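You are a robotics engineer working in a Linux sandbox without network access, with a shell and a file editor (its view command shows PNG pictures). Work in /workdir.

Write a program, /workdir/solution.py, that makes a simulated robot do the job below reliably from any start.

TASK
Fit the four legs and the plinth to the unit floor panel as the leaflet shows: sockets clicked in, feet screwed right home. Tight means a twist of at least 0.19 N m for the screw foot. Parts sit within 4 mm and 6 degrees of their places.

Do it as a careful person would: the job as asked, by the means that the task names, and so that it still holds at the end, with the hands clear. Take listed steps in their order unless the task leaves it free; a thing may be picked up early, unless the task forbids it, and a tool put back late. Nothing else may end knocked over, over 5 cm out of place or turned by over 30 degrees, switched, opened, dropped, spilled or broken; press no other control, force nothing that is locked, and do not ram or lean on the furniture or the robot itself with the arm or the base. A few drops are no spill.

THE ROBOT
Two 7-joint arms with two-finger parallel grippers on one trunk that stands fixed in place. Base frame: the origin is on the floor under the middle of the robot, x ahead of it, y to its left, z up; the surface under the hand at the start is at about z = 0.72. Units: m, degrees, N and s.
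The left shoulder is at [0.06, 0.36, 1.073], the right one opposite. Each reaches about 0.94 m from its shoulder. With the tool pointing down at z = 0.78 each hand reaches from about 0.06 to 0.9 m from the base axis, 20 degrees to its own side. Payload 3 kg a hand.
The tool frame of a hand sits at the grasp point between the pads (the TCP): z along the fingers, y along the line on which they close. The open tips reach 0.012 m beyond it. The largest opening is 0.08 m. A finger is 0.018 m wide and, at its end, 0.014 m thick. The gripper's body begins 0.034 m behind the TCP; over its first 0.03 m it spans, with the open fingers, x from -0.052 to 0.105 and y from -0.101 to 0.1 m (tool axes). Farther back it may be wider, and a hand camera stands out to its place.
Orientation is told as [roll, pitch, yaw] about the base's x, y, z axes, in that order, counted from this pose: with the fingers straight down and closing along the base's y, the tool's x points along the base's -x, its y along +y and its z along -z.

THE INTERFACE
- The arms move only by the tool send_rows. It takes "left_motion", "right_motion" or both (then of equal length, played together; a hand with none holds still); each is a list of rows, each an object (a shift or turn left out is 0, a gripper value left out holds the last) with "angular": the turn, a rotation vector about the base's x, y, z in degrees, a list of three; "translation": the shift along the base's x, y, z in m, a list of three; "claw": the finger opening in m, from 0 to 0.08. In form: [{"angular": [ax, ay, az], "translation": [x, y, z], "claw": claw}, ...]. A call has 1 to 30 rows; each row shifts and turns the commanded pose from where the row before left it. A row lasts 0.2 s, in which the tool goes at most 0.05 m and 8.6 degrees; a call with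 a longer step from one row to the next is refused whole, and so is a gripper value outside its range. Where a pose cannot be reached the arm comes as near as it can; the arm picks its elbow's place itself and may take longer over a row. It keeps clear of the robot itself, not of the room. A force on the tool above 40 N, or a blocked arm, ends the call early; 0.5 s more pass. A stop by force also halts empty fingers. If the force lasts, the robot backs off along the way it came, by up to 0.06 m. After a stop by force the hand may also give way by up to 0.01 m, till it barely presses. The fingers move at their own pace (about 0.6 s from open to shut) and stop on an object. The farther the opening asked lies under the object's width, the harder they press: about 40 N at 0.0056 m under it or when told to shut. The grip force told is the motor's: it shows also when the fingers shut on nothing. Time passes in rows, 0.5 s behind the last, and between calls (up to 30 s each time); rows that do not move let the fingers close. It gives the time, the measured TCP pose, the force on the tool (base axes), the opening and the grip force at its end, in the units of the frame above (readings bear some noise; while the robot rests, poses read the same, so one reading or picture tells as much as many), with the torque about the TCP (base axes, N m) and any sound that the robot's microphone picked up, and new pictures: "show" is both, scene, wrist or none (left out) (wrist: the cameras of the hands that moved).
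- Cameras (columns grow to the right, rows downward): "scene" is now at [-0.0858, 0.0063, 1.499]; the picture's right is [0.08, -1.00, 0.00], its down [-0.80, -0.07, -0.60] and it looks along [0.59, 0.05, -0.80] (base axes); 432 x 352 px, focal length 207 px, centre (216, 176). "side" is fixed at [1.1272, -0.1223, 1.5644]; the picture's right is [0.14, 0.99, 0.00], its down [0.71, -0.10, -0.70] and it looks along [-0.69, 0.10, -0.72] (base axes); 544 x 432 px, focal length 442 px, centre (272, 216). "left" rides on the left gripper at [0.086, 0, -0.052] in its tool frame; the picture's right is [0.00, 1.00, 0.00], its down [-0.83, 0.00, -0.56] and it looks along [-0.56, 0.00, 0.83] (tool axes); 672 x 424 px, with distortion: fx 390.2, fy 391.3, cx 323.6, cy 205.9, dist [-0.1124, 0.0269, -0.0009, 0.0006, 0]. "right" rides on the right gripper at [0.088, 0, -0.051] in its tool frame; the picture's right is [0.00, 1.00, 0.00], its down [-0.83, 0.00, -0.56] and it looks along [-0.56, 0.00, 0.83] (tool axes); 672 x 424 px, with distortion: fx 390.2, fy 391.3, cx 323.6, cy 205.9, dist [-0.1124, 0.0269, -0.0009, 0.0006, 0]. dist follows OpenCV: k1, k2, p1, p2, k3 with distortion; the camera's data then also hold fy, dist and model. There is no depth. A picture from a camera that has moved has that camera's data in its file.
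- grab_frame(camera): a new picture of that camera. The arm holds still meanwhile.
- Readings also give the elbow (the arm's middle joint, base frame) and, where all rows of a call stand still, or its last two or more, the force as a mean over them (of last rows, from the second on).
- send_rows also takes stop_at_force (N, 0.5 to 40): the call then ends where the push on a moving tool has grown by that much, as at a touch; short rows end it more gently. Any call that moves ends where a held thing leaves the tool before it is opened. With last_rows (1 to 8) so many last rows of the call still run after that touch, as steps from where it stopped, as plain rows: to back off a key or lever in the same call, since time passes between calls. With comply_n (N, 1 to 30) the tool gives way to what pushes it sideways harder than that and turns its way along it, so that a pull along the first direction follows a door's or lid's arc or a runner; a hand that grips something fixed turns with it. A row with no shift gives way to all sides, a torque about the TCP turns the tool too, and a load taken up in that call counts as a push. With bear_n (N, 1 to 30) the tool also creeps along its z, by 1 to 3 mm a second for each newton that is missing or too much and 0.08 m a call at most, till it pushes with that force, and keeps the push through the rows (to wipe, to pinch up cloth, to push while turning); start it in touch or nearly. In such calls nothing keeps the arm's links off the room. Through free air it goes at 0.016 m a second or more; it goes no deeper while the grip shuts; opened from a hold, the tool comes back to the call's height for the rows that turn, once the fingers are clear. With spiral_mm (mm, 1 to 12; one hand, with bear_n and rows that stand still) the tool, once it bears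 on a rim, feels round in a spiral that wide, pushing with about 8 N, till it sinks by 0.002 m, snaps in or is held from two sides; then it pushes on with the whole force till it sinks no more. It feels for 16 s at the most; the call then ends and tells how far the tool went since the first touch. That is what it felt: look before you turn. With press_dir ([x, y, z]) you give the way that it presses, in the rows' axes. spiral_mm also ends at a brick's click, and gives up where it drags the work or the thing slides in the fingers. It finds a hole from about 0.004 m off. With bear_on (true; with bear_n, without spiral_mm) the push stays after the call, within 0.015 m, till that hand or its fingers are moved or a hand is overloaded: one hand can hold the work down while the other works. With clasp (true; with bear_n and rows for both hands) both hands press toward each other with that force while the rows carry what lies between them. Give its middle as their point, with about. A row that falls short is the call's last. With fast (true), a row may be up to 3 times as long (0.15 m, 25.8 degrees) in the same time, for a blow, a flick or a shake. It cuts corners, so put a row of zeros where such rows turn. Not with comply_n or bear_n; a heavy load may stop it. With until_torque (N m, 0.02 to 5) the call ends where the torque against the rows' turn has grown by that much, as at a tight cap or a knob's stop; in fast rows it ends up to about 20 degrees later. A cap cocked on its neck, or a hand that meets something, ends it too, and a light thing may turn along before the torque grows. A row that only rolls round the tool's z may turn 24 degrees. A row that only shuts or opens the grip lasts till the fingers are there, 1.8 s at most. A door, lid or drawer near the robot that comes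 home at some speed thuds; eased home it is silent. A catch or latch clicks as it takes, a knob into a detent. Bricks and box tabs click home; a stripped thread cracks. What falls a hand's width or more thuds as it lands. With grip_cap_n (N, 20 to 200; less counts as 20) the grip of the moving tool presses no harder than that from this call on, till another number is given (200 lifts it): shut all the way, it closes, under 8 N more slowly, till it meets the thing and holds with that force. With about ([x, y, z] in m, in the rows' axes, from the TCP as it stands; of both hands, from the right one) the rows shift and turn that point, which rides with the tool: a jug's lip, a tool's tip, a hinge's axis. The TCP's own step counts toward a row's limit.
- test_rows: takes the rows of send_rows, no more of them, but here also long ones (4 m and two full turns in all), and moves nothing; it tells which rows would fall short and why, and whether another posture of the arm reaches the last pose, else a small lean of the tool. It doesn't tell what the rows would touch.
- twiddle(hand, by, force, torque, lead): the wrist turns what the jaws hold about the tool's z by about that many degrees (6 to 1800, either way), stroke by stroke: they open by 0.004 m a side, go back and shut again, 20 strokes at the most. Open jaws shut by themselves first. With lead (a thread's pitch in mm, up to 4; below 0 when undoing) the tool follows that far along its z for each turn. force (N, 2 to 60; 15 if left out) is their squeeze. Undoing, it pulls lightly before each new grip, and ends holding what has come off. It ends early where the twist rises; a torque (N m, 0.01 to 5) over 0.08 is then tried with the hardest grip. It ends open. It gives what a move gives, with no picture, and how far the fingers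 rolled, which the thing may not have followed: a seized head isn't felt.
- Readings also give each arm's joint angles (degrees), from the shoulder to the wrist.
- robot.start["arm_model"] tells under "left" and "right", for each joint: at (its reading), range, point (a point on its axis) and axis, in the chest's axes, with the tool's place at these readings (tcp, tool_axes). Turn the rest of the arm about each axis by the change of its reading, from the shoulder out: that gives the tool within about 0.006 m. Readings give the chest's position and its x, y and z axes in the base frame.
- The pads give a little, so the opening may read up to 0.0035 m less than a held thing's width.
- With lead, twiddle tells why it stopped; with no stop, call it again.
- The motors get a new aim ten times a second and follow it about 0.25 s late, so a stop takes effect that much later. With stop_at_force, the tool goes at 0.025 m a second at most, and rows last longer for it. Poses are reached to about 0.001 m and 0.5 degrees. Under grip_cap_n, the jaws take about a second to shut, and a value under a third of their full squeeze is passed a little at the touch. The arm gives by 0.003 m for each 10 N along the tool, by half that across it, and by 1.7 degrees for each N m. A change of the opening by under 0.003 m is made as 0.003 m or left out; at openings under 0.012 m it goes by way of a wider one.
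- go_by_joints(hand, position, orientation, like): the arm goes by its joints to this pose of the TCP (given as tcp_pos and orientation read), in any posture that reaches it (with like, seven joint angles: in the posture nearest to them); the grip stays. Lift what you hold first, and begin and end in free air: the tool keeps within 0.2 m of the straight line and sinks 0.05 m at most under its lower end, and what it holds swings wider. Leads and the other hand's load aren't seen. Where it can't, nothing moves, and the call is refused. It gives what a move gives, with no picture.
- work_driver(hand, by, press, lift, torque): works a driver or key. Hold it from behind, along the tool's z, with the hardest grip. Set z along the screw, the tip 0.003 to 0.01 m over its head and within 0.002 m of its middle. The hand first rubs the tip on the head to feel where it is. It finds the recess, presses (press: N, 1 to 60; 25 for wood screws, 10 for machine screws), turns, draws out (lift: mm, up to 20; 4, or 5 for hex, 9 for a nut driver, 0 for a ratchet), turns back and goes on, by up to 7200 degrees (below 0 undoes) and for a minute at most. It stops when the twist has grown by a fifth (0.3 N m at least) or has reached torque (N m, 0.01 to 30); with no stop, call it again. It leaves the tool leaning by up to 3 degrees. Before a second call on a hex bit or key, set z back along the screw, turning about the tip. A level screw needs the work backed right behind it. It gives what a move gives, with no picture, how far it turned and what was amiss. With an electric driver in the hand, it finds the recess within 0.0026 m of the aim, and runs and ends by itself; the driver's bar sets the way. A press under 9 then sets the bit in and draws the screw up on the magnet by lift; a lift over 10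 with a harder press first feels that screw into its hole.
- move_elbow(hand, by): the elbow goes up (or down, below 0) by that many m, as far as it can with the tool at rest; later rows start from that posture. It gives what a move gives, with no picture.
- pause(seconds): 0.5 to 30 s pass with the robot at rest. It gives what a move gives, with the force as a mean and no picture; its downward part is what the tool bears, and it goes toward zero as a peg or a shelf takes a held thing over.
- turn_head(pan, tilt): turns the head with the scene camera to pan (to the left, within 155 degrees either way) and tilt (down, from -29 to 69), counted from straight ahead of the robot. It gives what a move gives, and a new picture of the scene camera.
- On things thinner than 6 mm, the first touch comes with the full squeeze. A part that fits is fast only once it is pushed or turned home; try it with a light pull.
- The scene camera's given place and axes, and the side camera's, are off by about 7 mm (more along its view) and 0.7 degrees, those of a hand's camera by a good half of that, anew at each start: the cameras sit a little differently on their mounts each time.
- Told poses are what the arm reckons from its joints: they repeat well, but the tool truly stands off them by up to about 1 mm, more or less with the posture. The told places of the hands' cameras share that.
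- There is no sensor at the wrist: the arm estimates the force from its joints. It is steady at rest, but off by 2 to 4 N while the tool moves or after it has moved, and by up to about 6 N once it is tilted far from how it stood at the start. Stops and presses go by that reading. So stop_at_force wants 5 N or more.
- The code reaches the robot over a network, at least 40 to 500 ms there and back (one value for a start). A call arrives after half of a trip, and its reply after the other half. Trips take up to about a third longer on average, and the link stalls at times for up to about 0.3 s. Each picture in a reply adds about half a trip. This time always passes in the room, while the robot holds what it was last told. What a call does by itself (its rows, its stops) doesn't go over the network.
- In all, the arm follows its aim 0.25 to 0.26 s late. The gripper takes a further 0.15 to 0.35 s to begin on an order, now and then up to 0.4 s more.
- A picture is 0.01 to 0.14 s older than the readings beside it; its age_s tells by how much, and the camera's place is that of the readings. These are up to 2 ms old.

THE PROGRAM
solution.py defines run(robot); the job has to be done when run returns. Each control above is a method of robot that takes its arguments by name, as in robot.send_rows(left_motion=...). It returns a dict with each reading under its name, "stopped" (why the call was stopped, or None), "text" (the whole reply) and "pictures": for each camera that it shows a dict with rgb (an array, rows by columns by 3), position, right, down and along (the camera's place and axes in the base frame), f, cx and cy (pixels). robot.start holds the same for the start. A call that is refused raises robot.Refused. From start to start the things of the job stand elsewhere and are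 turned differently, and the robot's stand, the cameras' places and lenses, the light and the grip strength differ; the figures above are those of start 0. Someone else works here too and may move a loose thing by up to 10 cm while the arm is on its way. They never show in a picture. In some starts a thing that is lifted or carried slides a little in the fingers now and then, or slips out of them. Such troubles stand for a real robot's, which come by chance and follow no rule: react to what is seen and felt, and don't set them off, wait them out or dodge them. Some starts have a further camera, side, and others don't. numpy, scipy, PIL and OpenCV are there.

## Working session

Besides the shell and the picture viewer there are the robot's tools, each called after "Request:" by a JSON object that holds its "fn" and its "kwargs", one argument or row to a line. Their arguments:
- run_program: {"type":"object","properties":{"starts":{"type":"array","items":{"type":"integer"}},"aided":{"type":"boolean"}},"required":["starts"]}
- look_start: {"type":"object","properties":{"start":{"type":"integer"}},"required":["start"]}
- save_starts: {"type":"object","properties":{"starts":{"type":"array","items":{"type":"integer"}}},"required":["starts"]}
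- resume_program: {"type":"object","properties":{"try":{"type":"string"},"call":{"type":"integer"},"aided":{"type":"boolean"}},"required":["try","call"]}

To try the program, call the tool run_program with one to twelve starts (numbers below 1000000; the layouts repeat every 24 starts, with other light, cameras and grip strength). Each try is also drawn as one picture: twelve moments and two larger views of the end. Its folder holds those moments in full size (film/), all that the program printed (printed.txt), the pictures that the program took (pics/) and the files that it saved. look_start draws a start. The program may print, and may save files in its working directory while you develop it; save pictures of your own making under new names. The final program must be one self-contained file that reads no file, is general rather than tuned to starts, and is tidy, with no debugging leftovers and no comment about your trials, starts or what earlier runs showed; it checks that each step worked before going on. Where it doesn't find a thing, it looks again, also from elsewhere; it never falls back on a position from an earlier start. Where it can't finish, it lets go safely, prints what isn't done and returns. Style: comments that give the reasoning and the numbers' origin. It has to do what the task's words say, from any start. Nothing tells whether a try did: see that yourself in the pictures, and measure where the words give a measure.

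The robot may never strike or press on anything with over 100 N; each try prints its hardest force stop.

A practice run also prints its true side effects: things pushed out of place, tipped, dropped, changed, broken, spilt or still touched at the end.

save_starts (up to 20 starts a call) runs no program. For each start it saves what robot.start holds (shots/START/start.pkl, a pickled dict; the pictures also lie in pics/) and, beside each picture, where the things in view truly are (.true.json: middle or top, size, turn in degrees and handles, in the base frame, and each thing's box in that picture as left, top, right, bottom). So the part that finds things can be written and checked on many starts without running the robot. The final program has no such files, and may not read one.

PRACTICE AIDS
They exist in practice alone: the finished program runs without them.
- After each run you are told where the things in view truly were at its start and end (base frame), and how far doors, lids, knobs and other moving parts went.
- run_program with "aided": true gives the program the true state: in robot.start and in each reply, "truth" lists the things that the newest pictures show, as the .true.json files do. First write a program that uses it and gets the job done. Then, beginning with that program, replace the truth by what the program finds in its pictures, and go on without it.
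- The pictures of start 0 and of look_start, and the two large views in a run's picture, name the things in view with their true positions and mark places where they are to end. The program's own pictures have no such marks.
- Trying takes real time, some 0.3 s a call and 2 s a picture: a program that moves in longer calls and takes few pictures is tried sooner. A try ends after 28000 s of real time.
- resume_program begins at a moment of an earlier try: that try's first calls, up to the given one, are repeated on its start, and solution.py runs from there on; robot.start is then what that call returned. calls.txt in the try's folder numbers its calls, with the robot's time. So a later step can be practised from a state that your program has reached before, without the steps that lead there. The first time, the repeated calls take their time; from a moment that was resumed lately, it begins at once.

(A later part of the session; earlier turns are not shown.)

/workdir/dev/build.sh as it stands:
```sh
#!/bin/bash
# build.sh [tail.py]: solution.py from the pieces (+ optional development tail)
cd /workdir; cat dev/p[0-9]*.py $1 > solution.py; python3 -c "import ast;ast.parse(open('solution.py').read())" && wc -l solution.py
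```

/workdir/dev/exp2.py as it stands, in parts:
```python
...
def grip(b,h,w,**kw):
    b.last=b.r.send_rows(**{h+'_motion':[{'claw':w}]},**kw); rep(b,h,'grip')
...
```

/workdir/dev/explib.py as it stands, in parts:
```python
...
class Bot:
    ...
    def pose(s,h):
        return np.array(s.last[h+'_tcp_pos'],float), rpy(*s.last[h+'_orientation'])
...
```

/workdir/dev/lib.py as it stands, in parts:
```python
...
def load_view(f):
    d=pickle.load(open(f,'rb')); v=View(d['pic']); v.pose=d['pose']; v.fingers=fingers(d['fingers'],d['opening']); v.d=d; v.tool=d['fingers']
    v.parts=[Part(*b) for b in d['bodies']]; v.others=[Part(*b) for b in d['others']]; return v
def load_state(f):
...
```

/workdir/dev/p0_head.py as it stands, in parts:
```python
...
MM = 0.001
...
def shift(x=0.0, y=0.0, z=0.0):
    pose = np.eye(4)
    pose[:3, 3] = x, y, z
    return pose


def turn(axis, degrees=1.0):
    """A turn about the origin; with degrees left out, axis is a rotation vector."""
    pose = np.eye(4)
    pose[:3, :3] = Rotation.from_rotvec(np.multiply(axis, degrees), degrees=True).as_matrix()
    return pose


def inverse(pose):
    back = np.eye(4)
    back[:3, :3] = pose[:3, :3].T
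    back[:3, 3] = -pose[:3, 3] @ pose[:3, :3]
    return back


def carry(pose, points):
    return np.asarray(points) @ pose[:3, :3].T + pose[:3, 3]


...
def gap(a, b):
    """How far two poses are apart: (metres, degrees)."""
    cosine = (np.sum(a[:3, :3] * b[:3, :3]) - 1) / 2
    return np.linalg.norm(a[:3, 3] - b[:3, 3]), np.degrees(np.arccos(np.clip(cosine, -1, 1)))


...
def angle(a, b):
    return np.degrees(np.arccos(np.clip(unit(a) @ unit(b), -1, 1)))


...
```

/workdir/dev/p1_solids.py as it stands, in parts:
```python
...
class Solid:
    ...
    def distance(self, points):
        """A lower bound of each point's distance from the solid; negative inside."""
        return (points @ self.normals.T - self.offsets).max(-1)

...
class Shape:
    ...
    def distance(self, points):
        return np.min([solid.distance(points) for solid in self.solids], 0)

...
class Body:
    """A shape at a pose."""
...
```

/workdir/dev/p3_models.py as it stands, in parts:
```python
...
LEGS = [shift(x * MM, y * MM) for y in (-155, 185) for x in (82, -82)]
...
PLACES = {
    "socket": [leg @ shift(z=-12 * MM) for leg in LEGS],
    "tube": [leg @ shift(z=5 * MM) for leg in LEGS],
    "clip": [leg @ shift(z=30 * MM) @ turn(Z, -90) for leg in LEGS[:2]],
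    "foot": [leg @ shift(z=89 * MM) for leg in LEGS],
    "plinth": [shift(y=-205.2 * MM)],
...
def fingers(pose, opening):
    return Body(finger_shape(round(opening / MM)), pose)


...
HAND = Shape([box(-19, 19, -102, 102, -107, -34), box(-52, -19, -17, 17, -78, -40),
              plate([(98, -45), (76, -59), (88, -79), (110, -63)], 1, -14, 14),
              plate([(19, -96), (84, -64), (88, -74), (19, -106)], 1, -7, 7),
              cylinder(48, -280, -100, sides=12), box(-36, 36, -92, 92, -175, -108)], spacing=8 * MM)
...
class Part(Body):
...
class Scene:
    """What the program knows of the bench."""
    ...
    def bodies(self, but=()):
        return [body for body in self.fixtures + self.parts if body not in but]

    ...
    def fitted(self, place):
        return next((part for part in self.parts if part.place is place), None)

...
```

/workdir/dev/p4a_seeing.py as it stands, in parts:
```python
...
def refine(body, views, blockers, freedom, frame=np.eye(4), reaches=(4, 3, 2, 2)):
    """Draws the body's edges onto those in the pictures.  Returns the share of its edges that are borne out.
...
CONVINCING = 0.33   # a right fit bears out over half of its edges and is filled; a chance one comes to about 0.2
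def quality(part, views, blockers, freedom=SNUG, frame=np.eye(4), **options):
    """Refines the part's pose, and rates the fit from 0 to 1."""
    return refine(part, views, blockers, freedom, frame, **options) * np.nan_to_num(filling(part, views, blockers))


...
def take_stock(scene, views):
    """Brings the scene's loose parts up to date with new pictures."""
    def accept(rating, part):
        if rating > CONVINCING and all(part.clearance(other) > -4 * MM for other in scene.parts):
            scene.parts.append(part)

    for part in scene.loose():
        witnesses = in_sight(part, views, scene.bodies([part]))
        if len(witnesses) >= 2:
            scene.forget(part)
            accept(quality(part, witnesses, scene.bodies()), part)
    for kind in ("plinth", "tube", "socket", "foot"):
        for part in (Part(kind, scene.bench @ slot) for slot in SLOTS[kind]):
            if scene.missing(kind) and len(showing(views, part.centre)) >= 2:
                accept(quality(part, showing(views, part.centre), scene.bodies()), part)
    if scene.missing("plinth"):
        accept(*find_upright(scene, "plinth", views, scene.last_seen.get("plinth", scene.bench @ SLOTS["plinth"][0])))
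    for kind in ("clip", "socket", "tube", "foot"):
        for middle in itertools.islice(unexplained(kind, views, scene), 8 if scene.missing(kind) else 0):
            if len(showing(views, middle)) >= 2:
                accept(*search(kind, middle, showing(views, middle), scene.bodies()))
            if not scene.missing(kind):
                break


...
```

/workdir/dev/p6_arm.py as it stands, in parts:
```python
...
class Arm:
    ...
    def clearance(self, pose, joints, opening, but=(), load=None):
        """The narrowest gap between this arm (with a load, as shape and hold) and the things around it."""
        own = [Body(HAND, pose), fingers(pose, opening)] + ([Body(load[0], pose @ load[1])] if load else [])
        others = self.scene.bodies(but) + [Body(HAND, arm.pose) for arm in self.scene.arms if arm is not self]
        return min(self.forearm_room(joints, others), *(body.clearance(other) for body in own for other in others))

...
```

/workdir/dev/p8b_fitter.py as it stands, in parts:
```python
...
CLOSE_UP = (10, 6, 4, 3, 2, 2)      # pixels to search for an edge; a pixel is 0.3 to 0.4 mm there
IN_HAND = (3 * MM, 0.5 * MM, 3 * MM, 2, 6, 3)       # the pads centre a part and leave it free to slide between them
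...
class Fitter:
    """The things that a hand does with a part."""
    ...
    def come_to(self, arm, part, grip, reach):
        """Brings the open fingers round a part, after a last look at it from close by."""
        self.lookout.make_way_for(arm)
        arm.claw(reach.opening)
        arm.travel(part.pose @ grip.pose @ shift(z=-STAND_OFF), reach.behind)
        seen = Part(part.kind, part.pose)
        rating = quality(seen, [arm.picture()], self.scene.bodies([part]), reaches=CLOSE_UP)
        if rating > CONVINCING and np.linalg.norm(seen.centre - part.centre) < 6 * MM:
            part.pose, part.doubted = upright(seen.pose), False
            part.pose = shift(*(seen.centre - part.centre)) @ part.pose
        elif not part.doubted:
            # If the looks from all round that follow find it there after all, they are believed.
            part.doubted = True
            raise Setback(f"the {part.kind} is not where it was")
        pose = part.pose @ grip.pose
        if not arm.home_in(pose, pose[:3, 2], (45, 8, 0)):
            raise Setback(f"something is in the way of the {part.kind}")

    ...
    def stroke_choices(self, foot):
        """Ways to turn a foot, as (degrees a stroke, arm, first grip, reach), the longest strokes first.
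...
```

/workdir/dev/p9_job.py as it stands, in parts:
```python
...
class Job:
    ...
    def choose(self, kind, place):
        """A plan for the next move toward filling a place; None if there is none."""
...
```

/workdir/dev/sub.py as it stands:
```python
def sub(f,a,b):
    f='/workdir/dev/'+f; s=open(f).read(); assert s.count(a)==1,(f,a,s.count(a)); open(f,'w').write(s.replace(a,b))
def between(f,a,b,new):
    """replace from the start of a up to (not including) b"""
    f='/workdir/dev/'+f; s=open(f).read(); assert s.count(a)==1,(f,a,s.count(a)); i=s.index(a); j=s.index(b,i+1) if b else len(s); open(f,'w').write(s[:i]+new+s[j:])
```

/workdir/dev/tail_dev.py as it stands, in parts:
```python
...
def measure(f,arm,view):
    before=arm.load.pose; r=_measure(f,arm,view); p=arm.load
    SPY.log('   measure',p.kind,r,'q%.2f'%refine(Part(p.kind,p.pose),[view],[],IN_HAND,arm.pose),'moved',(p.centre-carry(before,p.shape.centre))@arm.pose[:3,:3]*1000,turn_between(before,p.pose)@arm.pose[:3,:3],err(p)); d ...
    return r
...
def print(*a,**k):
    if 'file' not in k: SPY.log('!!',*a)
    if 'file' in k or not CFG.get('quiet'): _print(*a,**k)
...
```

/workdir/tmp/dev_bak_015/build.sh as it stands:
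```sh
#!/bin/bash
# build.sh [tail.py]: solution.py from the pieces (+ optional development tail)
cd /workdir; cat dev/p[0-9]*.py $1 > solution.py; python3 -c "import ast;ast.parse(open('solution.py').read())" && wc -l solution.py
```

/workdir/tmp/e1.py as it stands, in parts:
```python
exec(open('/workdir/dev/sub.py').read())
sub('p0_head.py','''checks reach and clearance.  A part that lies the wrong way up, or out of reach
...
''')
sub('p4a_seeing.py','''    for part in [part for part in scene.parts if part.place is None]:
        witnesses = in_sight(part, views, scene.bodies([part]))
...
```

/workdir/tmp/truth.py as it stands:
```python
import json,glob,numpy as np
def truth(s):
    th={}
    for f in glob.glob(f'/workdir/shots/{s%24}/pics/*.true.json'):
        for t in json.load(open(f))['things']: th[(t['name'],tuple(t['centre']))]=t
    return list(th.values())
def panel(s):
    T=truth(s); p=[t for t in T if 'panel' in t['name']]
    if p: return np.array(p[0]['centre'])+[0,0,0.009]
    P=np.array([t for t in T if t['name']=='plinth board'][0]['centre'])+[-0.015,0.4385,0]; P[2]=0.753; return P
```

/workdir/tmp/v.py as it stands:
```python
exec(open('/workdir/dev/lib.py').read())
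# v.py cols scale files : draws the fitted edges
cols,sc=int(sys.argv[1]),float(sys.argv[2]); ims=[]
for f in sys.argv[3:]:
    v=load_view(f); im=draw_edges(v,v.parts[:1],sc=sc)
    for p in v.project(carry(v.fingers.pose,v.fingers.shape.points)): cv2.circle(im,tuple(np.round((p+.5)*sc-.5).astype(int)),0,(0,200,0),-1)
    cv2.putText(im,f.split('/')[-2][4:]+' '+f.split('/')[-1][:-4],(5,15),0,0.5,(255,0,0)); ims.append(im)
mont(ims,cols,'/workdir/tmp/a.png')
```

```bash
cd /workdir; cat > tmp/t11.py <<'E'
exec(open('/workdir/dev/lib.py').read())
import collections,types
R=collections.defaultdict(list); rnd=np.random.default_rng(1)
F=Fitter(Scene(),None)
def meas(v,kind,pose):
    arm=types.SimpleNamespace(load=Part(kind,pose),pose=v.tool,hold=inverse(v.tool)@pose)
    ok=F.measure(arm,v); return ok,arm.load
def tip(p): return carry(p.pose,(0,0,0))
for f in sorted(glob.glob('runs/015*/v*measure.pkl'))[int(sys.argv[1])::2]:
    v=load_view(f); p=v.parts[1]; b=p.pose
    s=refine(p,[v],[],IN_HAND,v.tool,CLOSE_UP)
    t=time.time(); ok,m=meas(v,p.kind,b); t=time.time()-t
    d=np.linalg.norm(tip(m)-tip(p))*1000
    if d>.01 or not ok: print(f[5:-12],p.kind,'%.2f'%s,ok,'differs %.1f'%d,'%.1f'%gap(m.pose,p.pose)[1],'%.2f'%refine(m,[v],[],IN_HAND,v.tool),'%.1fs'%t)
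    for k in range(2):
        sl=shift(rnd.uniform(-6,6)*MM,0,rnd.uniform(-3,10)*MM)@turn(Y,rnd.uniform(-20,20))
        ok,m2=meas(v,p.kind,v.tool@inverse(sl)@inverse(v.tool)@p.pose)
        R[p.kind].append((s,np.linalg.norm((tip(m2)-tip(p))[:2])*1000,angle(m2.pose[:3,2],p.pose[:3,2])))
for k in R: print(k,len(R[k]),*np.percentile(R[k],[0,50,75,90,100],axis=0).T)
E
python3 tmp/t11.py 0 > tmp/o1 & python3 tmp/t11.py 1 > tmp/o2; wait; cat tmp/o1 tmp/o2
```

```text
015_start14/v0299 clip 0.24 True differs 6.8 31.4 0.81 0.6s
socket 22 [0.41 0.62 0.67 0.72 0.72] [0.01 0.04 0.07 0.52 0.77] [0.02 0.06 0.08 0.99 1.4 ]
tube 26 [0.5  0.63 0.66 0.73 0.76] [0.02 0.28 0.55 0.72 1.62] [0.02 0.23 0.81 2.21 2.92]
clip 38 [0.24 0.74 0.77 0.82 0.86] [0.   0.02 0.04 0.07 9.6 ] [ 0.    0.06  0.1   0.26 31.4 ]
foot 18 [0.46 0.54 0.58 0.61 0.63] [0.02 0.17 0.24 0.27 0.56] [0.01 0.11 0.14 0.2  1.61]
plinth 2 [0.85 0.85 0.85 0.85 0.85] [1.22 2.33 2.89 3.22 3.44] [0.07 0.35 0.49 0.58 0.63]
socket 20 [0.45 0.61 0.64 0.66 0.69] [0.   0.14 0.18 0.65 1.33] [0.01 0.25 0.38 1.22 4.21]
tube 24 [0.48 0.61 0.7  0.74 0.77] [0.   0.24 0.34 0.65 0.99] [0.02 0.18 0.57 0.76 1.67]
clip 34 [0.64 0.75 0.78 0.83 0.83] [0.   0.03 0.04 0.1  1.77] [0.01 0.05 0.09 0.12 7.83]
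foot 22 [0.45 0.53 0.55 0.58 0.61] [0.02 0.09 0.14 0.16 0.53] [0.01 0.08 0.15 0.2  0.44]
plinth 4 [0.85 0.87 0.89 0.89 0.89] [0.3  2.97 4.92 6.35 7.31] [0.01 0.19 0.25 0.26 0.27]
```

```bash
cd /workdir; df -h /workdir /tmp | cat; du -sh runs; nproc; free -g | head -2; echo '{"views":1,"limit":5400,"quiet":1}' > dev/cfg.json
python3 - <<'E'
exec(open('/workdir/dev/lib.py').read())
job=load_state('/workdir/runs/015_start14/state_clip1.pkl')
t=time.time(); p=job.choose('clip',PLACES['clip'][1]); print(p.fitting,p.cost,p.grip.width,time.time()-t)
job=load_state('/workdir/runs/015_start14/state_foot0.pkl')
f=Part('foot',job.scene.bench@PLACES['foot'][0]); job.scene.parts.append(f); print([(c[0],c[1].hand) for c in job.fitter.stroke_choices(f)])
E
```

```text
Filesystem      Size  Used Avail Use% Mounted on
/dev/vda        252G  3.1G   79G   4% /
/dev/vda        252G  3.1G   79G   4% /
1.7G	runs
2
               total        used        free      shared  buff/cache   available
Mem:               3           0           3           0           0           3
True 8.889928688651663 0.0565 0.8486526012420654
[(270, 'right'), (270, 'left')]
```

```bash
cd /workdir; python3 - <<'E'
exec(open('/workdir/dev/lib.py').read())
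job=load_state('/workdir/runs/015_start14/state_clip1.pkl'); sc=job.scene
p=job.choose('clip',PLACES['clip'][1]); tool=p.target@p.grip.pose
print('hold',inverse(p.grip.pose)[:3,3]*1000, 'tool in leg',(inverse(sc.bench@LEGS[1])@tool).round(3))
tube=sc.fitted(PLACES['tube'][1])
for h in(0,.02,.037,.05): print(h,Body(HAND,shift(z=h)@tool).clearance(tube)*1000,fingers(shift(z=h)@tool,.056).clearance(tube)*1000, Body(HAND,shift(z=h)@tool).distance(carry(tube.pose,tube.shape.points))*1000)
for b in sc.bodies(): 
    c=min(Body(HAND,shift(z=.037)@tool).clearance(b),fingers(shift(z=.037)@tool,.056).clearance(b))
    if c<.029: print(getattr(b,'kind','jig'),c)
for f in sorted(glob.glob('runs/015_start14/v0[23]*measure.pkl')):
    v=load_view(f)
    if v.parts[0].kind=='clip': print(f,(inverse(v.tool)@v.parts[0].pose)[:3,3]*1000, [ (t['name'],t['centre']) for t in v.d['truth'] if 'clip' in t['name']])
E
python3 tmp/v.py 2 1 runs/015_start14/v0299_measure.pkl runs/015_start14/v0309_measure.pkl
```

```text
hold [ 1.17 -9.5   6.83] tool in leg [[ 0.71  0.    0.71 -0.01]
 [-0.   -1.   -0.   -0.01]
 [ 0.71  0.   -0.71  0.05]
 [ 0.    0.    0.    1.  ]]
0 3.0360082699792383 4.699999999999992 2.334702245821024
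0.02 3.0360082699792383 5.0033722846897035 2.4394588059968028
0.037 10.073593128807207 5.0033722846897035 10.236228164043876
0.05 19.26598128423232 4.999999999999994 19.42861631946899
tube 0.005003372284689703
runs/015_start14/v0251_measure.pkl [-0.67 -0.3  20.49] [('plinth clip', [0.676, 0.57, 0.745]), ('plinth clip', [0.573, 0.152, 0.812])]
runs/015_start14/v0276_measure.pkl [ 5.61 -0.34 25.13] [('plinth clip', [0.676, 0.57, 0.745]), ('plinth clip', [0.656, -0.028, 0.908])]
runs/015_start14/v0299_measure.pkl [  3.7  -10.1    7.49] [('plinth clip', [0.493, -0.027, 0.912]), ('plinth clip', [0.656, -0.029, 0.794])]
runs/015_start14/v0301_measure.pkl [-0.28 -9.78  1.61] [('plinth clip', [0.49, -0.029, 0.908]), ('plinth clip', [0.656, -0.029, 0.794])]
runs/015_start14/v0309_measure.pkl [-0.36 -9.79  1.74] [('plinth clip', [0.49, -0.029, 0.908]), ('plinth clip', [0.656, -0.029, 0.794])]
runs/015_start14/v0317_measure.pkl [-0.29 -9.78  1.65] [('plinth clip', [0.491, -0.028, 0.908]), ('plinth clip', [0.656, -0.029, 0.794])]
runs/015_start14/v0355_measure.pkl [-0.32 -9.78  1.66] [('plinth clip', [0.492, -0.027, 0.908]), ('plinth clip', [0.656, -0.029, 0.794])]
```

View /workdir/tmp/a.png

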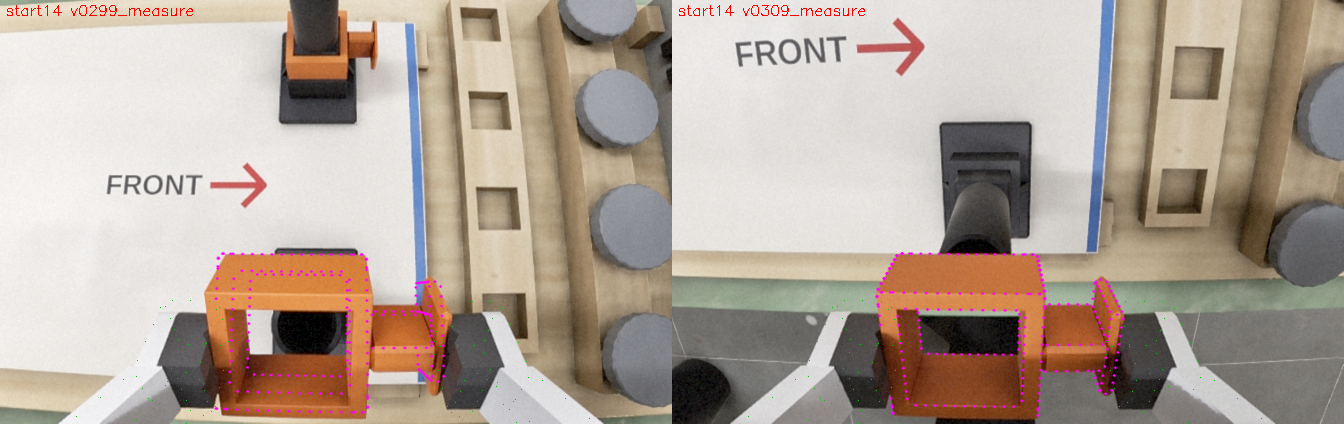

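```bash
cd /workdir; cat > tmp/e4.py <<'E'
exec(open('/workdir/dev/sub.py').read())
sub('p4a_seeing.py','''            accept(quality(part, witnesses, scene.bodies()), part)
    for kind in ("plinth",''','''            accept((polish if part.doubted else quality)(part, witnesses, scene.bodies()), part)
    for kind in ("plinth",''')
sub('p8b_fitter.py','''        if rating > CONVINCING and np.linalg.norm(seen.centre - part.centre) < 6 * MM:''','''        moved = np.linalg.norm(seen.centre - part.centre) > 6 * MM or gap(seen.pose, part.pose)[1] > 6
        if rating > CONVINCING and not moved:''')
E
python3 tmp/e4.py; dev/build.sh dev/tail_dev.py
```

```text
1959 solution.py
```

Request:
{"fn": "run_program", "kwargs": {
  "starts": [1,2,3,4,5,6,7,8,9,11,12,13],
  "aided": true
}}

```text
start 1: the program ran to its end; ended at 2904 s after 1644 calls; force stops 0; side effects: none; picture: runs/018_start1/film.png
truly, at the start (base frame, m): leg tube middle [0.583, -0.098, 0.791], turned -90.0 degrees; leg tube middle [0.658, -0.098, 0.791], turned -90.0 degrees; leg tube middle [0.733, -0.098, 0.791], turned -90.0 degrees; leg tube middle [0.528, -0.098, 0.791], turned -58.0 degrees; plinth clip middle [0.829, 0.638, 0.744], turned -167.0 degrees; plinth clip middle [0.839, 0.449, 0.745], turned -91.0 degrees; plinth board middle [0.688, -0.252, 0.804], turned -90.0 degrees; leg socket middle [0.549, 0.637, 0.748], turned -127.0 degrees; screw foot middle [0.511, -0.195, 0.76], turned -176.0 degrees; leg socket middle [0.578, 0.482, 0.757], turned -90.0 degrees; screw foot middle [0.64, -0.175, 0.762], turned -90.0 degrees; leg socket middle [0.688, 0.577, 0.757], turned -90.0 degrees; screw foot middle [0.722, -0.175, 0.762], turned -90.0 degrees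; leg socket middle [0.688, 0.482, 0.757], turned -90.0 degrees; screw foot middle [0.804, -0.175, 0.762], turned -90.0 degrees; unit floor panel middle [0.673, 0.187, 0.744], turned -90.0 degrees
truly, at the end (base frame, m): leg tube middle [0.756, 0.372, 0.814], turned -90.0 degrees; leg tube middle [0.755, 0.031, 0.814], turned -91.0 degrees; leg tube middle [0.591, 0.031, 0.814], turned -91.0 degrees; leg tube middle [0.591, 0.371, 0.814], turned 2.0 degrees; plinth clip middle [0.591, 0.021, 0.793], turned -92.0 degrees; plinth clip middle [0.755, 0.022, 0.793], turned -91.0 degrees; plinth board middle [0.706, -0.18, 0.767], turned -107.0 degrees; leg socket middle [0.591, 0.371, 0.762], turned 90.0 degrees; screw foot middle [0.757, 0.372, 0.868], turned 85.0 degrees; leg socket middle [0.591, 0.031, 0.763], turned -90.0 degrees; screw foot middle [0.591, 0.371, 0.867], turned -45.0 degrees; leg socket middle [0.755, 0.031, 0.762], turned -90.0 degrees; screw foot middle [0.755, 0.031, 0.867], turned -16.0 degrees; leg socket middle [0.755, 0.371, 0.763], turned -90.0 degrees; screw foot middle [0.591, 0.031, 0.867], turned -24.0 degrees
truly, parts that move: vice handle turns from 0 (shut) to 5040 (open) degrees: 1440 at the start, 1440 to 1440 on the way, 1440 at the end
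fitted 14 calls 1644 t 2904 real 3247 cpu 203

start 2: the program ran to its end; ended at 1222 s after 601 calls; force stops 0; side effects: none; picture: runs/018_start2/film.png
truly, at the start (base frame, m): leg tube middle [0.492, -0.172, 0.791], turned 79.0 degrees; leg tube middle [0.608, -0.198, 0.791], turned -90.0 degrees; leg tube middle [0.683, -0.198, 0.791], turned -90.0 degrees; leg tube middle [0.871, -0.159, 0.734], turned 2.0 degrees; plinth clip middle [0.808, 0.482, 0.742], turned 153.0 degrees; plinth clip middle [0.773, 0.364, 0.745], turned -67.0 degrees; plinth board middle [0.638, -0.351, 0.804], turned -90.0 degrees; leg socket middle [0.528, 0.477, 0.757], turned -90.0 degrees; screw foot middle [0.508, -0.275, 0.762], turned -90.0 degrees; leg socket middle [0.528, 0.382, 0.757], turned -90.0 degrees; screw foot middle [0.59, -0.275, 0.762], turned -90.0 degrees; leg socket middle [0.638, 0.477, 0.757], turned -90.0 degrees; screw foot middle [0.672, -0.275, 0.762], turned -90.0 degrees; leg socket middle [0.638, 0.382, 0.757], turned -90.0 degrees; screw foot middle [0.763, -0.226, 0.758], turned 146.0 degrees; unit floor panel middle [0.623, 0.087, 0.744], turned -90.0 degrees
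truly, at the end (base frame, m): leg tube middle [0.705, 0.273, 0.814], turned -90.0 degrees; leg tube middle [0.541, 0.272, 0.814], turned 2.0 degrees; leg tube middle [0.705, -0.068, 0.814], turned -90.0 degrees; leg tube middle [0.54, -0.068, 0.814], turned 180.0 degrees; plinth clip middle [0.541, -0.077, 0.793], turned -90.0 degrees; plinth clip middle [0.705, -0.077, 0.793], turned -91.0 degrees; plinth board middle [0.624, -0.112, 0.822], turned -90.0 degrees; leg socket middle [0.541, -0.068, 0.763], turned -90.0 degrees; screw foot middle [0.705, 0.273, 0.867], turned 125.0 degrees; leg socket middle [0.705, 0.272, 0.762], turned -90.0 degrees; screw foot middle [0.54, -0.068, 0.867], turned -75.0 degrees; leg socket middle [0.705, -0.068, 0.763], turned -90.0 degrees; screw foot middle [0.705, -0.067, 0.868], turned 81.0 degrees; leg socket middle [0.541, 0.272, 0.762], turned -90.0 degrees; screw foot middle [0.541, 0.272, 0.867], turned 76.0 degrees
truly, parts that move: vice handle turns from 0 (shut) to 5040 (open) degrees: 1440 at the start, 1440 to 1440 on the way, 1440 at the end
fitted 15 calls 601 t 1222 real 1812 cpu 78

start 3: the program ran to its end; ended at 1179 s after 574 calls; force stops 0; side effects: none; picture: runs/018_start3/film.png
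truly, at the start (base frame, m): leg tube middle [0.316, -0.234, 0.791], turned 178.0 degrees; leg tube middle [0.458, -0.248, 0.791], turned -90.0 degrees; leg tube middle [0.533, -0.248, 0.791], turned -90.0 degrees; leg tube middle [0.608, -0.248, 0.791], turned -90.0 degrees; plinth clip middle [0.619, 0.501, 0.74], turned -23.0 degrees; plinth clip middle [0.649, 0.371, 0.745], turned 32.0 degrees; plinth board middle [0.488, -0.401, 0.804], turned -90.0 degrees; leg socket middle [0.328, 0.493, 0.748], turned 152.0 degrees; screw foot middle [0.315, -0.291, 0.76], turned -90.0 degrees; leg socket middle [0.378, 0.332, 0.757], turned -90.0 degrees; screw foot middle [0.44, -0.325, 0.762], turned -90.0 degrees; leg socket middle [0.498, 0.509, 0.74], turned -92.0 degrees; screw foot middle [0.522, -0.325, 0.762], turned -90.0 degrees; leg socket middle [0.488, 0.332, 0.757], turned -90.0 degrees; screw foot middle [0.604, -0.325, 0.762], turned -90.0 degrees; unit legs leaflet middle [0.803, 0.017, 0.853], turned -91.0 degrees
truly, at the end (base frame, m): leg tube middle [0.555, -0.118, 0.814], turned -89.0 degrees; leg tube middle [0.392, -0.118, 0.814], turned -91.0 degrees; leg tube middle [0.391, 0.222, 0.814], turned -90.0 degrees; leg tube middle [0.556, 0.222, 0.815], turned -179.0 degrees; plinth clip middle [0.555, -0.127, 0.793], turned -91.0 degrees; plinth clip middle [0.391, -0.127, 0.793], turned -91.0 degrees; plinth board middle [0.473, -0.162, 0.822], turned -90.0 degrees; leg socket middle [0.556, 0.222, 0.763], turned 90.0 degrees; screw foot middle [0.556, 0.222, 0.868], turned -157.0 degrees; leg socket middle [0.391, 0.222, 0.763], turned 90.0 degrees; screw foot middle [0.392, -0.118, 0.867], turned -79.0 degrees; leg socket middle [0.556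, -0.118, 0.762], turned 90.0 degrees; screw foot middle [0.555, -0.118, 0.867], turned -4.0 degrees; leg socket middle [0.392, -0.118, 0.763], turned -90.0 degrees; screw foot middle [0.391, 0.222, 0.867], turned -157.0 degrees
truly, parts that move: vice handle turns from 0 (shut) to 5040 (open) degrees: 1440 at the start, 1440 to 1440 on the way, 1440 at the end
fitted 15 calls 574 t 1179 real 1761 cpu 72

start 4: the program ran to its end; ended at 1335 s after 666 calls; force stops 0; side effects: none; picture: runs/018_start4/film.png
truly, at the start (base frame, m): leg tube middle [0.461, -0.151, 0.791], turned -114.0 degrees; leg tube middle [0.608, -0.148, 0.791], turned -90.0 degrees; leg tube middle [0.683, -0.148, 0.791], turned -90.0 degrees; leg tube middle [0.758, -0.148, 0.791], turned -90.0 degrees; plinth clip middle [0.746, 0.607, 0.737], turned -173.0 degrees; plinth clip middle [0.785, 0.441, 0.745], turned -101.0 degrees; plinth board middle [0.638, -0.302, 0.804], turned -90.0 degrees; leg socket middle [0.528, 0.527, 0.757], turned -90.0 degrees; screw foot middle [0.508, -0.225, 0.762], turned -90.0 degrees; leg socket middle [0.528, 0.432, 0.757], turned -90.0 degrees; screw foot middle [0.59, -0.225, 0.762], turned -90.0 degrees; leg socket middle [0.638, 0.527, 0.757], turned -90.0 degrees; screw foot middle [0.672, -0.225, 0.762], turned -90.0 degrees; leg socket middle [0.638, 0.432, 0.757], turned -90.0 degrees; screw foot middle [0.906, -0.218, 0.745], turned -109.0 degrees; unit floor panel middle [0.623, 0.137, 0.744], turned -90.0 degrees
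truly, at the end (base frame, m): leg tube middle [0.706, 0.321, 0.814], turned -91.0 degrees; leg tube middle [0.542, 0.321, 0.814], turned -89.0 degrees; leg tube middle [0.706, -0.018, 0.814], turned -90.0 degrees; leg tube middle [0.542, -0.019, 0.814], turned -91.0 degrees; plinth clip middle [0.542, -0.028, 0.793], turned -90.0 degrees; plinth clip middle [0.706, -0.027, 0.793], turned -90.0 degrees; plinth board middle [0.625, -0.062, 0.822], turned -90.0 degrees; leg socket middle [0.542, -0.019, 0.763], turned -90.0 degrees; screw foot middle [0.706, 0.321, 0.867], turned -6.0 degrees; leg socket middle [0.542, 0.321, 0.762], turned -90.0 degrees; screw foot middle [0.542, 0.321, 0.867], turned 163.0 degrees; leg socket middle [0.706, -0.019, 0.762], turned -90.0 degrees; screw foot middle [0.706, -0.018, 0.867], turned -74.0 degrees; leg socket middle [0.706, 0.321, 0.763], turned -90.0 degrees; screw foot middle [0.542, -0.019, 0.867], turned -132.0 degrees
truly, parts that move: vice handle turns from 0 (shut) to 5040 (open) degrees: 1440 at the start, 1440 to 1440 on the way, 1440 at the end
fitted 15 calls 666 t 1334 real 1961 cpu 97

start 5: the program ran to its end; ended at 1266 s after 615 calls; force stops 0; side effects: none; picture: runs/018_start5/film.png
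truly, at the start (base frame, m): leg tube middle [0.482, -0.18, 0.791], turned 97.0 degrees; leg tube middle [0.608, -0.198, 0.791], turned -90.0 degrees; leg tube middle [0.683, -0.198, 0.791], turned -90.0 degrees; leg tube middle [0.758, -0.198, 0.791], turned -90.0 degrees; plinth clip middle [0.76, 0.507, 0.745], turned -135.0 degrees; plinth clip middle [0.763, 0.371, 0.745], turned 176.0 degrees; plinth board middle [0.638, -0.352, 0.804], turned -90.0 degrees; leg socket middle [0.463, 0.514, 0.749], turned -67.0 degrees; screw foot middle [0.485, -0.237, 0.76], turned -1.0 degrees; leg socket middle [0.528, 0.382, 0.757], turned -90.0 degrees; screw foot middle [0.59, -0.275, 0.762], turned -90.0 degrees; leg socket middle [0.606, 0.574, 0.745], turned -104.0 degrees; screw foot middle [0.672, -0.275, 0.762], turned -90.0 degrees; leg socket middle [0.638, 0.382, 0.757], turned -90.0 degrees; screw foot middle [0.754, -0.275, 0.762], turned -90.0 degrees; unit floor panel middle [0.623, 0.087, 0.744], turned -90.0 degrees
truly, at the end (base frame, m): leg tube middle [0.705, 0.272, 0.814], turned 179.0 degrees; leg tube middle [0.541, 0.272, 0.814], turned -1.0 degrees; leg tube middle [0.705, -0.068, 0.814], turned -91.0 degrees; leg tube middle [0.541, -0.068, 0.814], turned -91.0 degrees; plinth clip middle [0.704, -0.078, 0.793], turned -91.0 degrees; plinth clip middle [0.54, -0.078, 0.793], turned -91.0 degrees; plinth board middle [0.621, -0.114, 0.822], turned -90.0 degrees; leg socket middle [0.705, 0.272, 0.762], turned -90.0 degrees; screw foot middle [0.705, 0.272, 0.867], turned -174.0 degrees; leg socket middle [0.541, -0.068, 0.763], turned -90.0 degrees; screw foot middle [0.541, 0.272, 0.867], turned 32.0 degrees; leg socket middle [0.541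, 0.272, 0.762], turned 90.0 degrees; screw foot middle [0.541, -0.068, 0.867], turned 173.0 degrees; leg socket middle [0.705, -0.068, 0.762], turned -90.0 degrees; screw foot middle [0.705, -0.068, 0.867], turned -20.0 degrees
truly, parts that move: vice handle turns from 0 (shut) to 5040 (open) degrees: 1440 at the start, 1440 to 1440 on the way, 1440 at the end
fitted 15 calls 615 t 1266 real 1885 cpu 84

start 6: the program ran to its end; ended at 1082 s after 597 calls; force stops 0; side effects: none; picture: runs/018_start6/film.png
truly, at the start (base frame, m): leg tube middle [0.633, -0.148, 0.791], turned -90.0 degrees; leg tube middle [0.708, -0.148, 0.791], turned -90.0 degrees; leg tube middle [0.783, -0.148, 0.791], turned -90.0 degrees; leg tube middle [0.858, -0.148, 0.791], turned -90.0 degrees; plinth clip middle [0.817, 0.571, 0.745], turned 18.0 degrees; plinth clip middle [0.84, 0.422, 0.745], turned -26.0 degrees; plinth board middle [0.738, -0.302, 0.804], turned -90.0 degrees; leg socket middle [0.628, 0.527, 0.757], turned -90.0 degrees; screw foot middle [0.608, -0.225, 0.762], turned -90.0 degrees; leg socket middle [0.628, 0.432, 0.757], turned -90.0 degrees; screw foot middle [0.562, -0.148, 0.76], turned -68.0 degrees; leg socket middle [0.727, 0.609, 0.74], turned 92.0 degrees; screw foot middle [0.772, -0.225, 0.762], turned -90.0 degrees; leg socket middle [0.738, 0.432, 0.757], turned -90.0 degrees; screw foot middle [0.89, -0.226, 0.761], turned -6.0 degrees; unit floor panel middle [0.723, 0.137, 0.744], turned -90.0 degrees
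truly, at the end (base frame, m): leg tube middle [0.806, 0.321, 0.815], turned -89.0 degrees; leg tube middle [0.642, 0.322, 0.814], turned -89.0 degrees; leg tube middle [0.805, -0.018, 0.814], turned -90.0 degrees; leg tube middle [0.641, -0.018, 0.814], turned -91.0 degrees; plinth clip middle [0.805, -0.028, 0.793], turned -91.0 degrees; plinth clip middle [0.64, -0.028, 0.793], turned -91.0 degrees; plinth board middle [0.722, -0.062, 0.822], turned -90.0 degrees; leg socket middle [0.806, 0.321, 0.763], turned 90.0 degrees; screw foot middle [0.642, 0.322, 0.867], turned 107.0 degrees; leg socket middle [0.642, 0.322, 0.762], turned 90.0 degrees; screw foot middle [0.806, 0.321, 0.868], turned 108.0 degrees; leg socket middle [0.805, -0.019, 0.763], turned -90.0 degrees; screw foot middle [0.805, -0.018, 0.867], turned -14.0 degrees; leg socket middle [0.641, -0.018, 0.763], turned -90.0 degrees; screw foot middle [0.641, -0.018, 0.867], turned 167.0 degrees
truly, parts that move: vice handle turns from 0 (shut) to 5040 (open) degrees: 1440 at the start, 1440 to 1440 on the way, 1440 at the end
fitted 15 calls 597 t 1082 real 1574 cpu 62

start 7: the program ran to its end; ended at 1245 s after 643 calls; force stops 0; side effects: none; picture: runs/018_start7/film.png
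truly, at the start (base frame, m): leg tube middle [0.433, -0.098, 0.791], turned -90.0 degrees; leg tube middle [0.508, -0.098, 0.791], turned -90.0 degrees; leg tube middle [0.376, -0.088, 0.791], turned 117.0 degrees; leg tube middle [0.79, -0.047, 0.734], turned 100.0 degrees; plinth clip middle [0.675, 0.575, 0.745], turned 136.0 degrees; plinth clip middle [0.679, 0.499, 0.745], turned -85.0 degrees; plinth board middle [0.538, -0.252, 0.804], turned -90.0 degrees; leg socket middle [0.39, 0.675, 0.745], turned 104.0 degrees; screw foot middle [0.408, -0.175, 0.762], turned -90.0 degrees; leg socket middle [0.428, 0.482, 0.757], turned -90.0 degrees; screw foot middle [0.49, -0.175, 0.762], turned -90.0 degrees; leg socket middle [0.538, 0.577, 0.757], turned -90.0 degrees; screw foot middle [0.582, -0.096, 0.76], turned 157.0 degrees; leg socket middle [0.538, 0.482, 0.757], turned -90.0 degrees; screw foot middle [0.654, -0.175, 0.762], turned -90.0 degrees; unit floor panel middle [0.523, 0.187, 0.744], turned -90.0 degrees
truly, at the end (base frame, m): leg tube middle [0.605, 0.031, 0.815], turned 89.0 degrees; leg tube middle [0.606, 0.371, 0.814], turned -88.0 degrees; leg tube middle [0.442, 0.371, 0.814], turned -89.0 degrees; leg tube middle [0.441, 0.032, 0.814], turned -179.0 degrees; plinth clip middle [0.605, 0.022, 0.794], turned -91.0 degrees; plinth clip middle [0.441, 0.022, 0.793], turned -90.0 degrees; plinth board middle [0.524, -0.012, 0.822], turned -90.0 degrees; leg socket middle [0.442, 0.371, 0.762], turned -90.0 degrees; screw foot middle [0.442, 0.371, 0.867], turned 25.0 degrees; leg socket middle [0.606, 0.371, 0.762], turned -90.0 degrees; screw foot middle [0.441, 0.032, 0.867], turned -147.0 degrees; leg socket middle [0.605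, 0.031, 0.763], turned -90.0 degrees; screw foot middle [0.606, 0.371, 0.867], turned -17.0 degrees; leg socket middle [0.441, 0.031, 0.763], turned -90.0 degrees; screw foot middle [0.605, 0.031, 0.868], turned 39.0 degrees
truly, parts that move: vice handle turns from 0 (shut) to 5040 (open) degrees: 1440 at the start, 1440 to 1440 on the way, 1440 at the end
fitted 15 calls 643 t 1244 real 1798 cpu 89

start 8: the program ran to its end; ended at 1210 s after 617 calls; force stops 0; side effects: none; picture: runs/018_start8/film.png
truly, at the start (base frame, m): leg tube middle [0.463, -0.209, 0.791], turned -89.0 degrees; leg tube middle [0.879, -0.178, 0.734], turned 84.0 degrees; leg tube middle [0.683, -0.198, 0.791], turned -90.0 degrees; leg tube middle [0.758, -0.198, 0.791], turned -90.0 degrees; plinth clip middle [0.789, 0.49, 0.745], turned -129.0 degrees; plinth clip middle [0.725, 0.368, 0.745], turned 64.0 degrees; plinth board middle [0.638, -0.352, 0.804], turned -90.0 degrees; leg socket middle [0.523, 0.567, 0.745], turned 98.0 degrees; screw foot middle [0.471, -0.278, 0.761], turned 92.0 degrees; leg socket middle [0.528, 0.382, 0.757], turned -90.0 degrees; screw foot middle [0.59, -0.275, 0.762], turned -90.0 degrees; leg socket middle [0.682, 0.531, 0.75], turned 13.0 degrees; screw foot middle [0.672, -0.275, 0.762], turned -90.0 degrees; leg socket middle [0.638, 0.382, 0.757], turned -90.0 degrees; screw foot middle [0.754, -0.275, 0.762], turned -90.0 degrees; unit floor panel middle [0.623, 0.087, 0.744], turned -90.0 degrees
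truly, at the end (base frame, m): leg tube middle [0.706, 0.271, 0.814], turned -89.0 degrees; leg tube middle [0.541, -0.068, 0.814], turned -1.0 degrees; leg tube middle [0.542, 0.272, 0.814], turned 89.0 degrees; leg tube middle [0.705, -0.069, 0.814], turned -90.0 degrees; plinth clip middle [0.541, -0.078, 0.793], turned -91.0 degrees; plinth clip middle [0.705, -0.078, 0.793], turned -91.0 degrees; plinth board middle [0.624, -0.114, 0.822], turned -90.0 degrees; leg socket middle [0.542, 0.272, 0.763], turned -90.0 degrees; screw foot middle [0.706, 0.271, 0.867], turned -56.0 degrees; leg socket middle [0.541, -0.068, 0.763], turned -90.0 degrees; screw foot middle [0.541, -0.068, 0.867], turned 124.0 degrees; leg socket middle [0.706, 0.271, 0.762], turned -90.0 degrees; screw foot middle [0.705, -0.069, 0.867], turned -26.0 degrees; leg socket middle [0.705, -0.069, 0.763], turned -90.0 degrees; screw foot middle [0.542, 0.272, 0.868], turned 21.0 degrees
truly, parts that move: vice handle turns from 0 (shut) to 5040 (open) degrees: 1440 at the start, 1440 to 1440 on the way, 1440 at the end
fitted 15 calls 617 t 1210 real 1829 cpu 88

start 9: the program ran to its end; ended at 822 s after 398 calls; force stops 0; side effects: none; picture: runs/018_start9/film.png
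truly, at the start (base frame, m): leg tube middle [0.533, -0.098, 0.791], turned -90.0 degrees; leg tube middle [0.608, -0.098, 0.791], turned -90.0 degrees; leg tube middle [0.683, -0.098, 0.791], turned -90.0 degrees; leg tube middle [0.873, -0.061, 0.734], turned -139.0 degrees; plinth clip middle [0.804, 0.632, 0.738], turned -41.0 degrees; plinth clip middle [0.752, 0.498, 0.745], turned -93.0 degrees; plinth board middle [0.638, -0.252, 0.804], turned -90.0 degrees; leg socket middle [0.528, 0.577, 0.757], turned -90.0 degrees; screw foot middle [0.462, -0.128, 0.76], turned -48.0 degrees; leg socket middle [0.528, 0.482, 0.757], turned -90.0 degrees; screw foot middle [0.59, -0.175, 0.762], turned -90.0 degrees; leg socket middle [0.708, 0.593, 0.755], turned 153.0 degrees; screw foot middle [0.672, -0.175, 0.762], turned -90.0 degrees; leg socket middle [0.638, 0.482, 0.757], turned -90.0 degrees; screw foot middle [0.754, -0.175, 0.762], turned -90.0 degrees; unit floor panel middle [0.623, 0.187, 0.744], turned -90.0 degrees
truly, at the end (base frame, m): leg tube middle [0.705, 0.372, 0.814], turned -88.0 degrees; leg tube middle [0.542, 0.371, 0.815], turned -90.0 degrees; leg tube middle [0.706, 0.032, 0.814], turned -89.0 degrees; leg tube middle [0.937, -0.102, 0.734], turned 29.0 degrees; plinth clip middle [0.805, 0.632, 0.738], turned -41.0 degrees; plinth clip middle [0.752, 0.498, 0.745], turned -93.0 degrees; plinth board middle [0.638, -0.252, 0.804], turned -90.0 degrees; leg socket middle [0.542, 0.031, 0.763], turned -90.0 degrees; screw foot middle [0.462, -0.128, 0.76], turned -48.0 degrees; leg socket middle [0.705, 0.372, 0.763], turned -90.0 degrees; screw foot middle [0.59, -0.175, 0.762], turned -90.0 degrees; leg socket middle [0.706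, 0.032, 0.763], turned 90.0 degrees; screw foot middle [0.672, -0.175, 0.762], turned -90.0 degrees; leg socket middle [0.541, 0.371, 0.763], turned -90.0 degrees; screw foot middle [0.754, -0.175, 0.762], turned -90.0 degrees
truly, parts that move: vice handle turns from 0 (shut) to 5040 (open) degrees: 1440 at the start, 1440 to 1440 on the way, 1440 at the end
fitted 7 calls 398 t 822 real 1048 cpu 151

start 11: the program ran to its end; ended at 1063 s after 572 calls; force stops 0; side effects: none; picture: runs/018_start11/film.png
truly, at the start (base frame, m): leg tube middle [0.333, -0.198, 0.791], turned -90.0 degrees; leg tube middle [0.408, -0.198, 0.791], turned -90.0 degrees; leg tube middle [0.483, -0.198, 0.791], turned -90.0 degrees; leg tube middle [0.691, -0.261, 0.734], turned -168.0 degrees; plinth clip middle [0.595, 0.487, 0.745], turned 46.0 degrees; plinth clip middle [0.591, 0.405, 0.745], turned -13.0 degrees; plinth board middle [0.438, -0.351, 0.804], turned -90.0 degrees; leg socket middle [0.328, 0.477, 0.757], turned -90.0 degrees; screw foot middle [0.308, -0.275, 0.762], turned -90.0 degrees; leg socket middle [0.328, 0.382, 0.757], turned -90.0 degrees; screw foot middle [0.39, -0.275, 0.762], turned -90.0 degrees; leg socket middle [0.421, 0.547, 0.748], turned 179.0 degrees; screw foot middle [0.472, -0.275, 0.762], turned -90.0 degrees; leg socket middle [0.438, 0.382, 0.757], turned -90.0 degrees; screw foot middle [0.554, -0.275, 0.762], turned -90.0 degrees; unit legs leaflet middle [0.764, 0.089, 0.853], turned -102.0 degrees
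truly, at the end (base frame, m): leg tube middle [0.505, -0.068, 0.814], turned -90.0 degrees; leg tube middle [0.505, 0.272, 0.814], turned 179.0 degrees; leg tube middle [0.341, 0.272, 0.814], turned -90.0 degrees; leg tube middle [0.341, -0.068, 0.814], turned -89.0 degrees; plinth clip middle [0.34, -0.077, 0.793], turned -90.0 degrees; plinth clip middle [0.505, -0.077, 0.793], turned -90.0 degrees; plinth board middle [0.422, -0.111, 0.822], turned -90.0 degrees; leg socket middle [0.505, 0.272, 0.762], turned 90.0 degrees; screw foot middle [0.505, 0.272, 0.867], turned -2.0 degrees; leg socket middle [0.341, 0.272, 0.763], turned 90.0 degrees; screw foot middle [0.341, 0.272, 0.867], turned 119.0 degrees; leg socket middle [0.341, -0.068, 0.763], turned 90.0 degrees; screw foot middle [0.505, -0.068, 0.867], turned -4.0 degrees; leg socket middle [0.505, -0.068, 0.763], turned -90.0 degrees; screw foot middle [0.341, -0.067, 0.867], turned 57.0 degrees
truly, parts that move: vice handle turns from 0 (shut) to 5040 (open) degrees: 1440 at the start, 1440 to 1440 on the way, 1440 at the end
fitted 15 calls 572 t 1063 real 1529 cpu 63

start 12: the program ran to its end; ended at 1228 s after 650 calls; force stops 0; side effects: none; picture: runs/018_start12/film.png
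truly, at the start (base frame, m): leg tube middle [0.483, -0.198, 0.791], turned -90.0 degrees; leg tube middle [0.409, -0.209, 0.791], turned 22.0 degrees; leg tube middle [0.633, -0.198, 0.791], turned -90.0 degrees; leg tube middle [0.852, -0.125, 0.734], turned -95.0 degrees; plinth clip middle [0.696, 0.478, 0.745], turned -90.0 degrees; plinth clip middle [0.692, 0.404, 0.745], turned -90.0 degrees; plinth board middle [0.588, -0.351, 0.804], turned -90.0 degrees; leg socket middle [0.478, 0.477, 0.757], turned -90.0 degrees; screw foot middle [0.458, -0.275, 0.762], turned -90.0 degrees; leg socket middle [0.478, 0.382, 0.757], turned -90.0 degrees; screw foot middle [0.54, -0.275, 0.762], turned -90.0 degrees; leg socket middle [0.624, 0.559, 0.74], turned -98.0 degrees; screw foot middle [0.622, -0.275, 0.762], turned -90.0 degrees; leg socket middle [0.588, 0.382, 0.757], turned -90.0 degrees; screw foot middle [0.826, -0.225, 0.745], turned -130.0 degrees; unit floor panel middle [0.573, 0.087, 0.744], turned -90.0 degrees
truly, at the end (base frame, m): leg tube middle [0.655, 0.272, 0.814], turned -88.0 degrees; leg tube middle [0.491, 0.272, 0.814], turned 90.0 degrees; leg tube middle [0.656, -0.068, 0.814], turned -90.0 degrees; leg tube middle [0.492, -0.069, 0.814], turned -89.0 degrees; plinth clip middle [0.656, -0.078, 0.793], turned -90.0 degrees; plinth clip middle [0.492, -0.078, 0.793], turned -89.0 degrees; plinth board middle [0.574, -0.114, 0.822], turned -90.0 degrees; leg socket middle [0.492, -0.069, 0.763], turned -90.0 degrees; screw foot middle [0.655, 0.272, 0.867], turned 8.0 degrees; leg socket middle [0.491, 0.271, 0.762], turned -90.0 degrees; screw foot middle [0.656, -0.068, 0.867], turned -176.0 degrees; leg socket middle [0.656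, -0.068, 0.763], turned 90.0 degrees; screw foot middle [0.491, 0.272, 0.867], turned 22.0 degrees; leg socket middle [0.655, 0.272, 0.762], turned -90.0 degrees; screw foot middle [0.492, -0.069, 0.867], turned -131.0 degrees
truly, parts that move: vice handle turns from 0 (shut) to 5040 (open) degrees: 1440 at the start, 1440 to 1440 on the way, 1440 at the end
fitted 15 calls 650 t 1228 real 1776 cpu 105

start 13: the program ran to its end; ended at 1092 s after 594 calls; force stops 0; side effects: none; picture: runs/018_start13/film.png
truly, at the start (base frame, m): leg tube middle [0.533, -0.198, 0.791], turned -90.0 degrees; leg tube middle [0.608, -0.198, 0.791], turned -90.0 degrees; leg tube middle [0.48, -0.205, 0.791], turned 72.0 degrees; leg tube middle [0.758, -0.198, 0.791], turned -90.0 degrees; plinth clip middle [0.802, 0.479, 0.744], turned 150.0 degrees; plinth clip middle [0.716, 0.451, 0.745], turned 19.0 degrees; plinth board middle [0.638, -0.352, 0.804], turned -90.0 degrees; leg socket middle [0.522, 0.539, 0.748], turned 126.0 degrees; screw foot middle [0.508, -0.275, 0.762], turned -90.0 degrees; leg socket middle [0.528, 0.382, 0.757], turned -90.0 degrees; screw foot middle [0.59, -0.275, 0.762], turned -90.0 degrees; leg socket middle [0.617, 0.58, 0.745], turned 119.0 degrees; screw foot middle [0.672, -0.275, 0.762], turned -90.0 degrees; leg socket middle [0.638, 0.382, 0.757], turned -90.0 degrees; screw foot middle [0.682, -0.193, 0.76], turned -77.0 degrees; unit floor panel middle [0.623, 0.087, 0.744], turned -90.0 degrees
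truly, at the end (base frame, m): leg tube middle [0.543, 0.272, 0.815], turned -89.0 degrees; leg tube middle [0.541, -0.068, 0.814], turned -92.0 degrees; leg tube middle [0.706, 0.271, 0.814], turned 90.0 degrees; leg tube middle [0.706, -0.07, 0.815], turned -92.0 degrees; plinth clip middle [0.541, -0.078, 0.793], turned -92.0 degrees; plinth clip middle [0.705, -0.079, 0.794], turned -93.0 degrees; plinth board middle [0.621, -0.114, 0.822], turned -90.0 degrees; leg socket middle [0.706, 0.271, 0.762], turned 90.0 degrees; screw foot middle [0.706, 0.271, 0.867], turned -64.0 degrees; leg socket middle [0.541, -0.068, 0.762], turned -90.0 degrees; screw foot middle [0.541, -0.068, 0.867], turned -61.0 degrees; leg socket middle [0.542, 0.272, 0.763], turned -90.0 degrees; screw foot middle [0.706, -0.072, 0.868], turned 122.0 degrees; leg socket middle [0.706, -0.069, 0.763], turned -90.0 degrees; screw foot middle [0.543, 0.272, 0.868], turned 31.0 degrees
truly, parts that move: vice handle turns from 0 (shut) to 5040 (open) degrees: 1440 at the start, 1440 to 1440 on the way, 1440 at the end
fitted 15 calls 594 t 1092 real 1581 cpu 82
```

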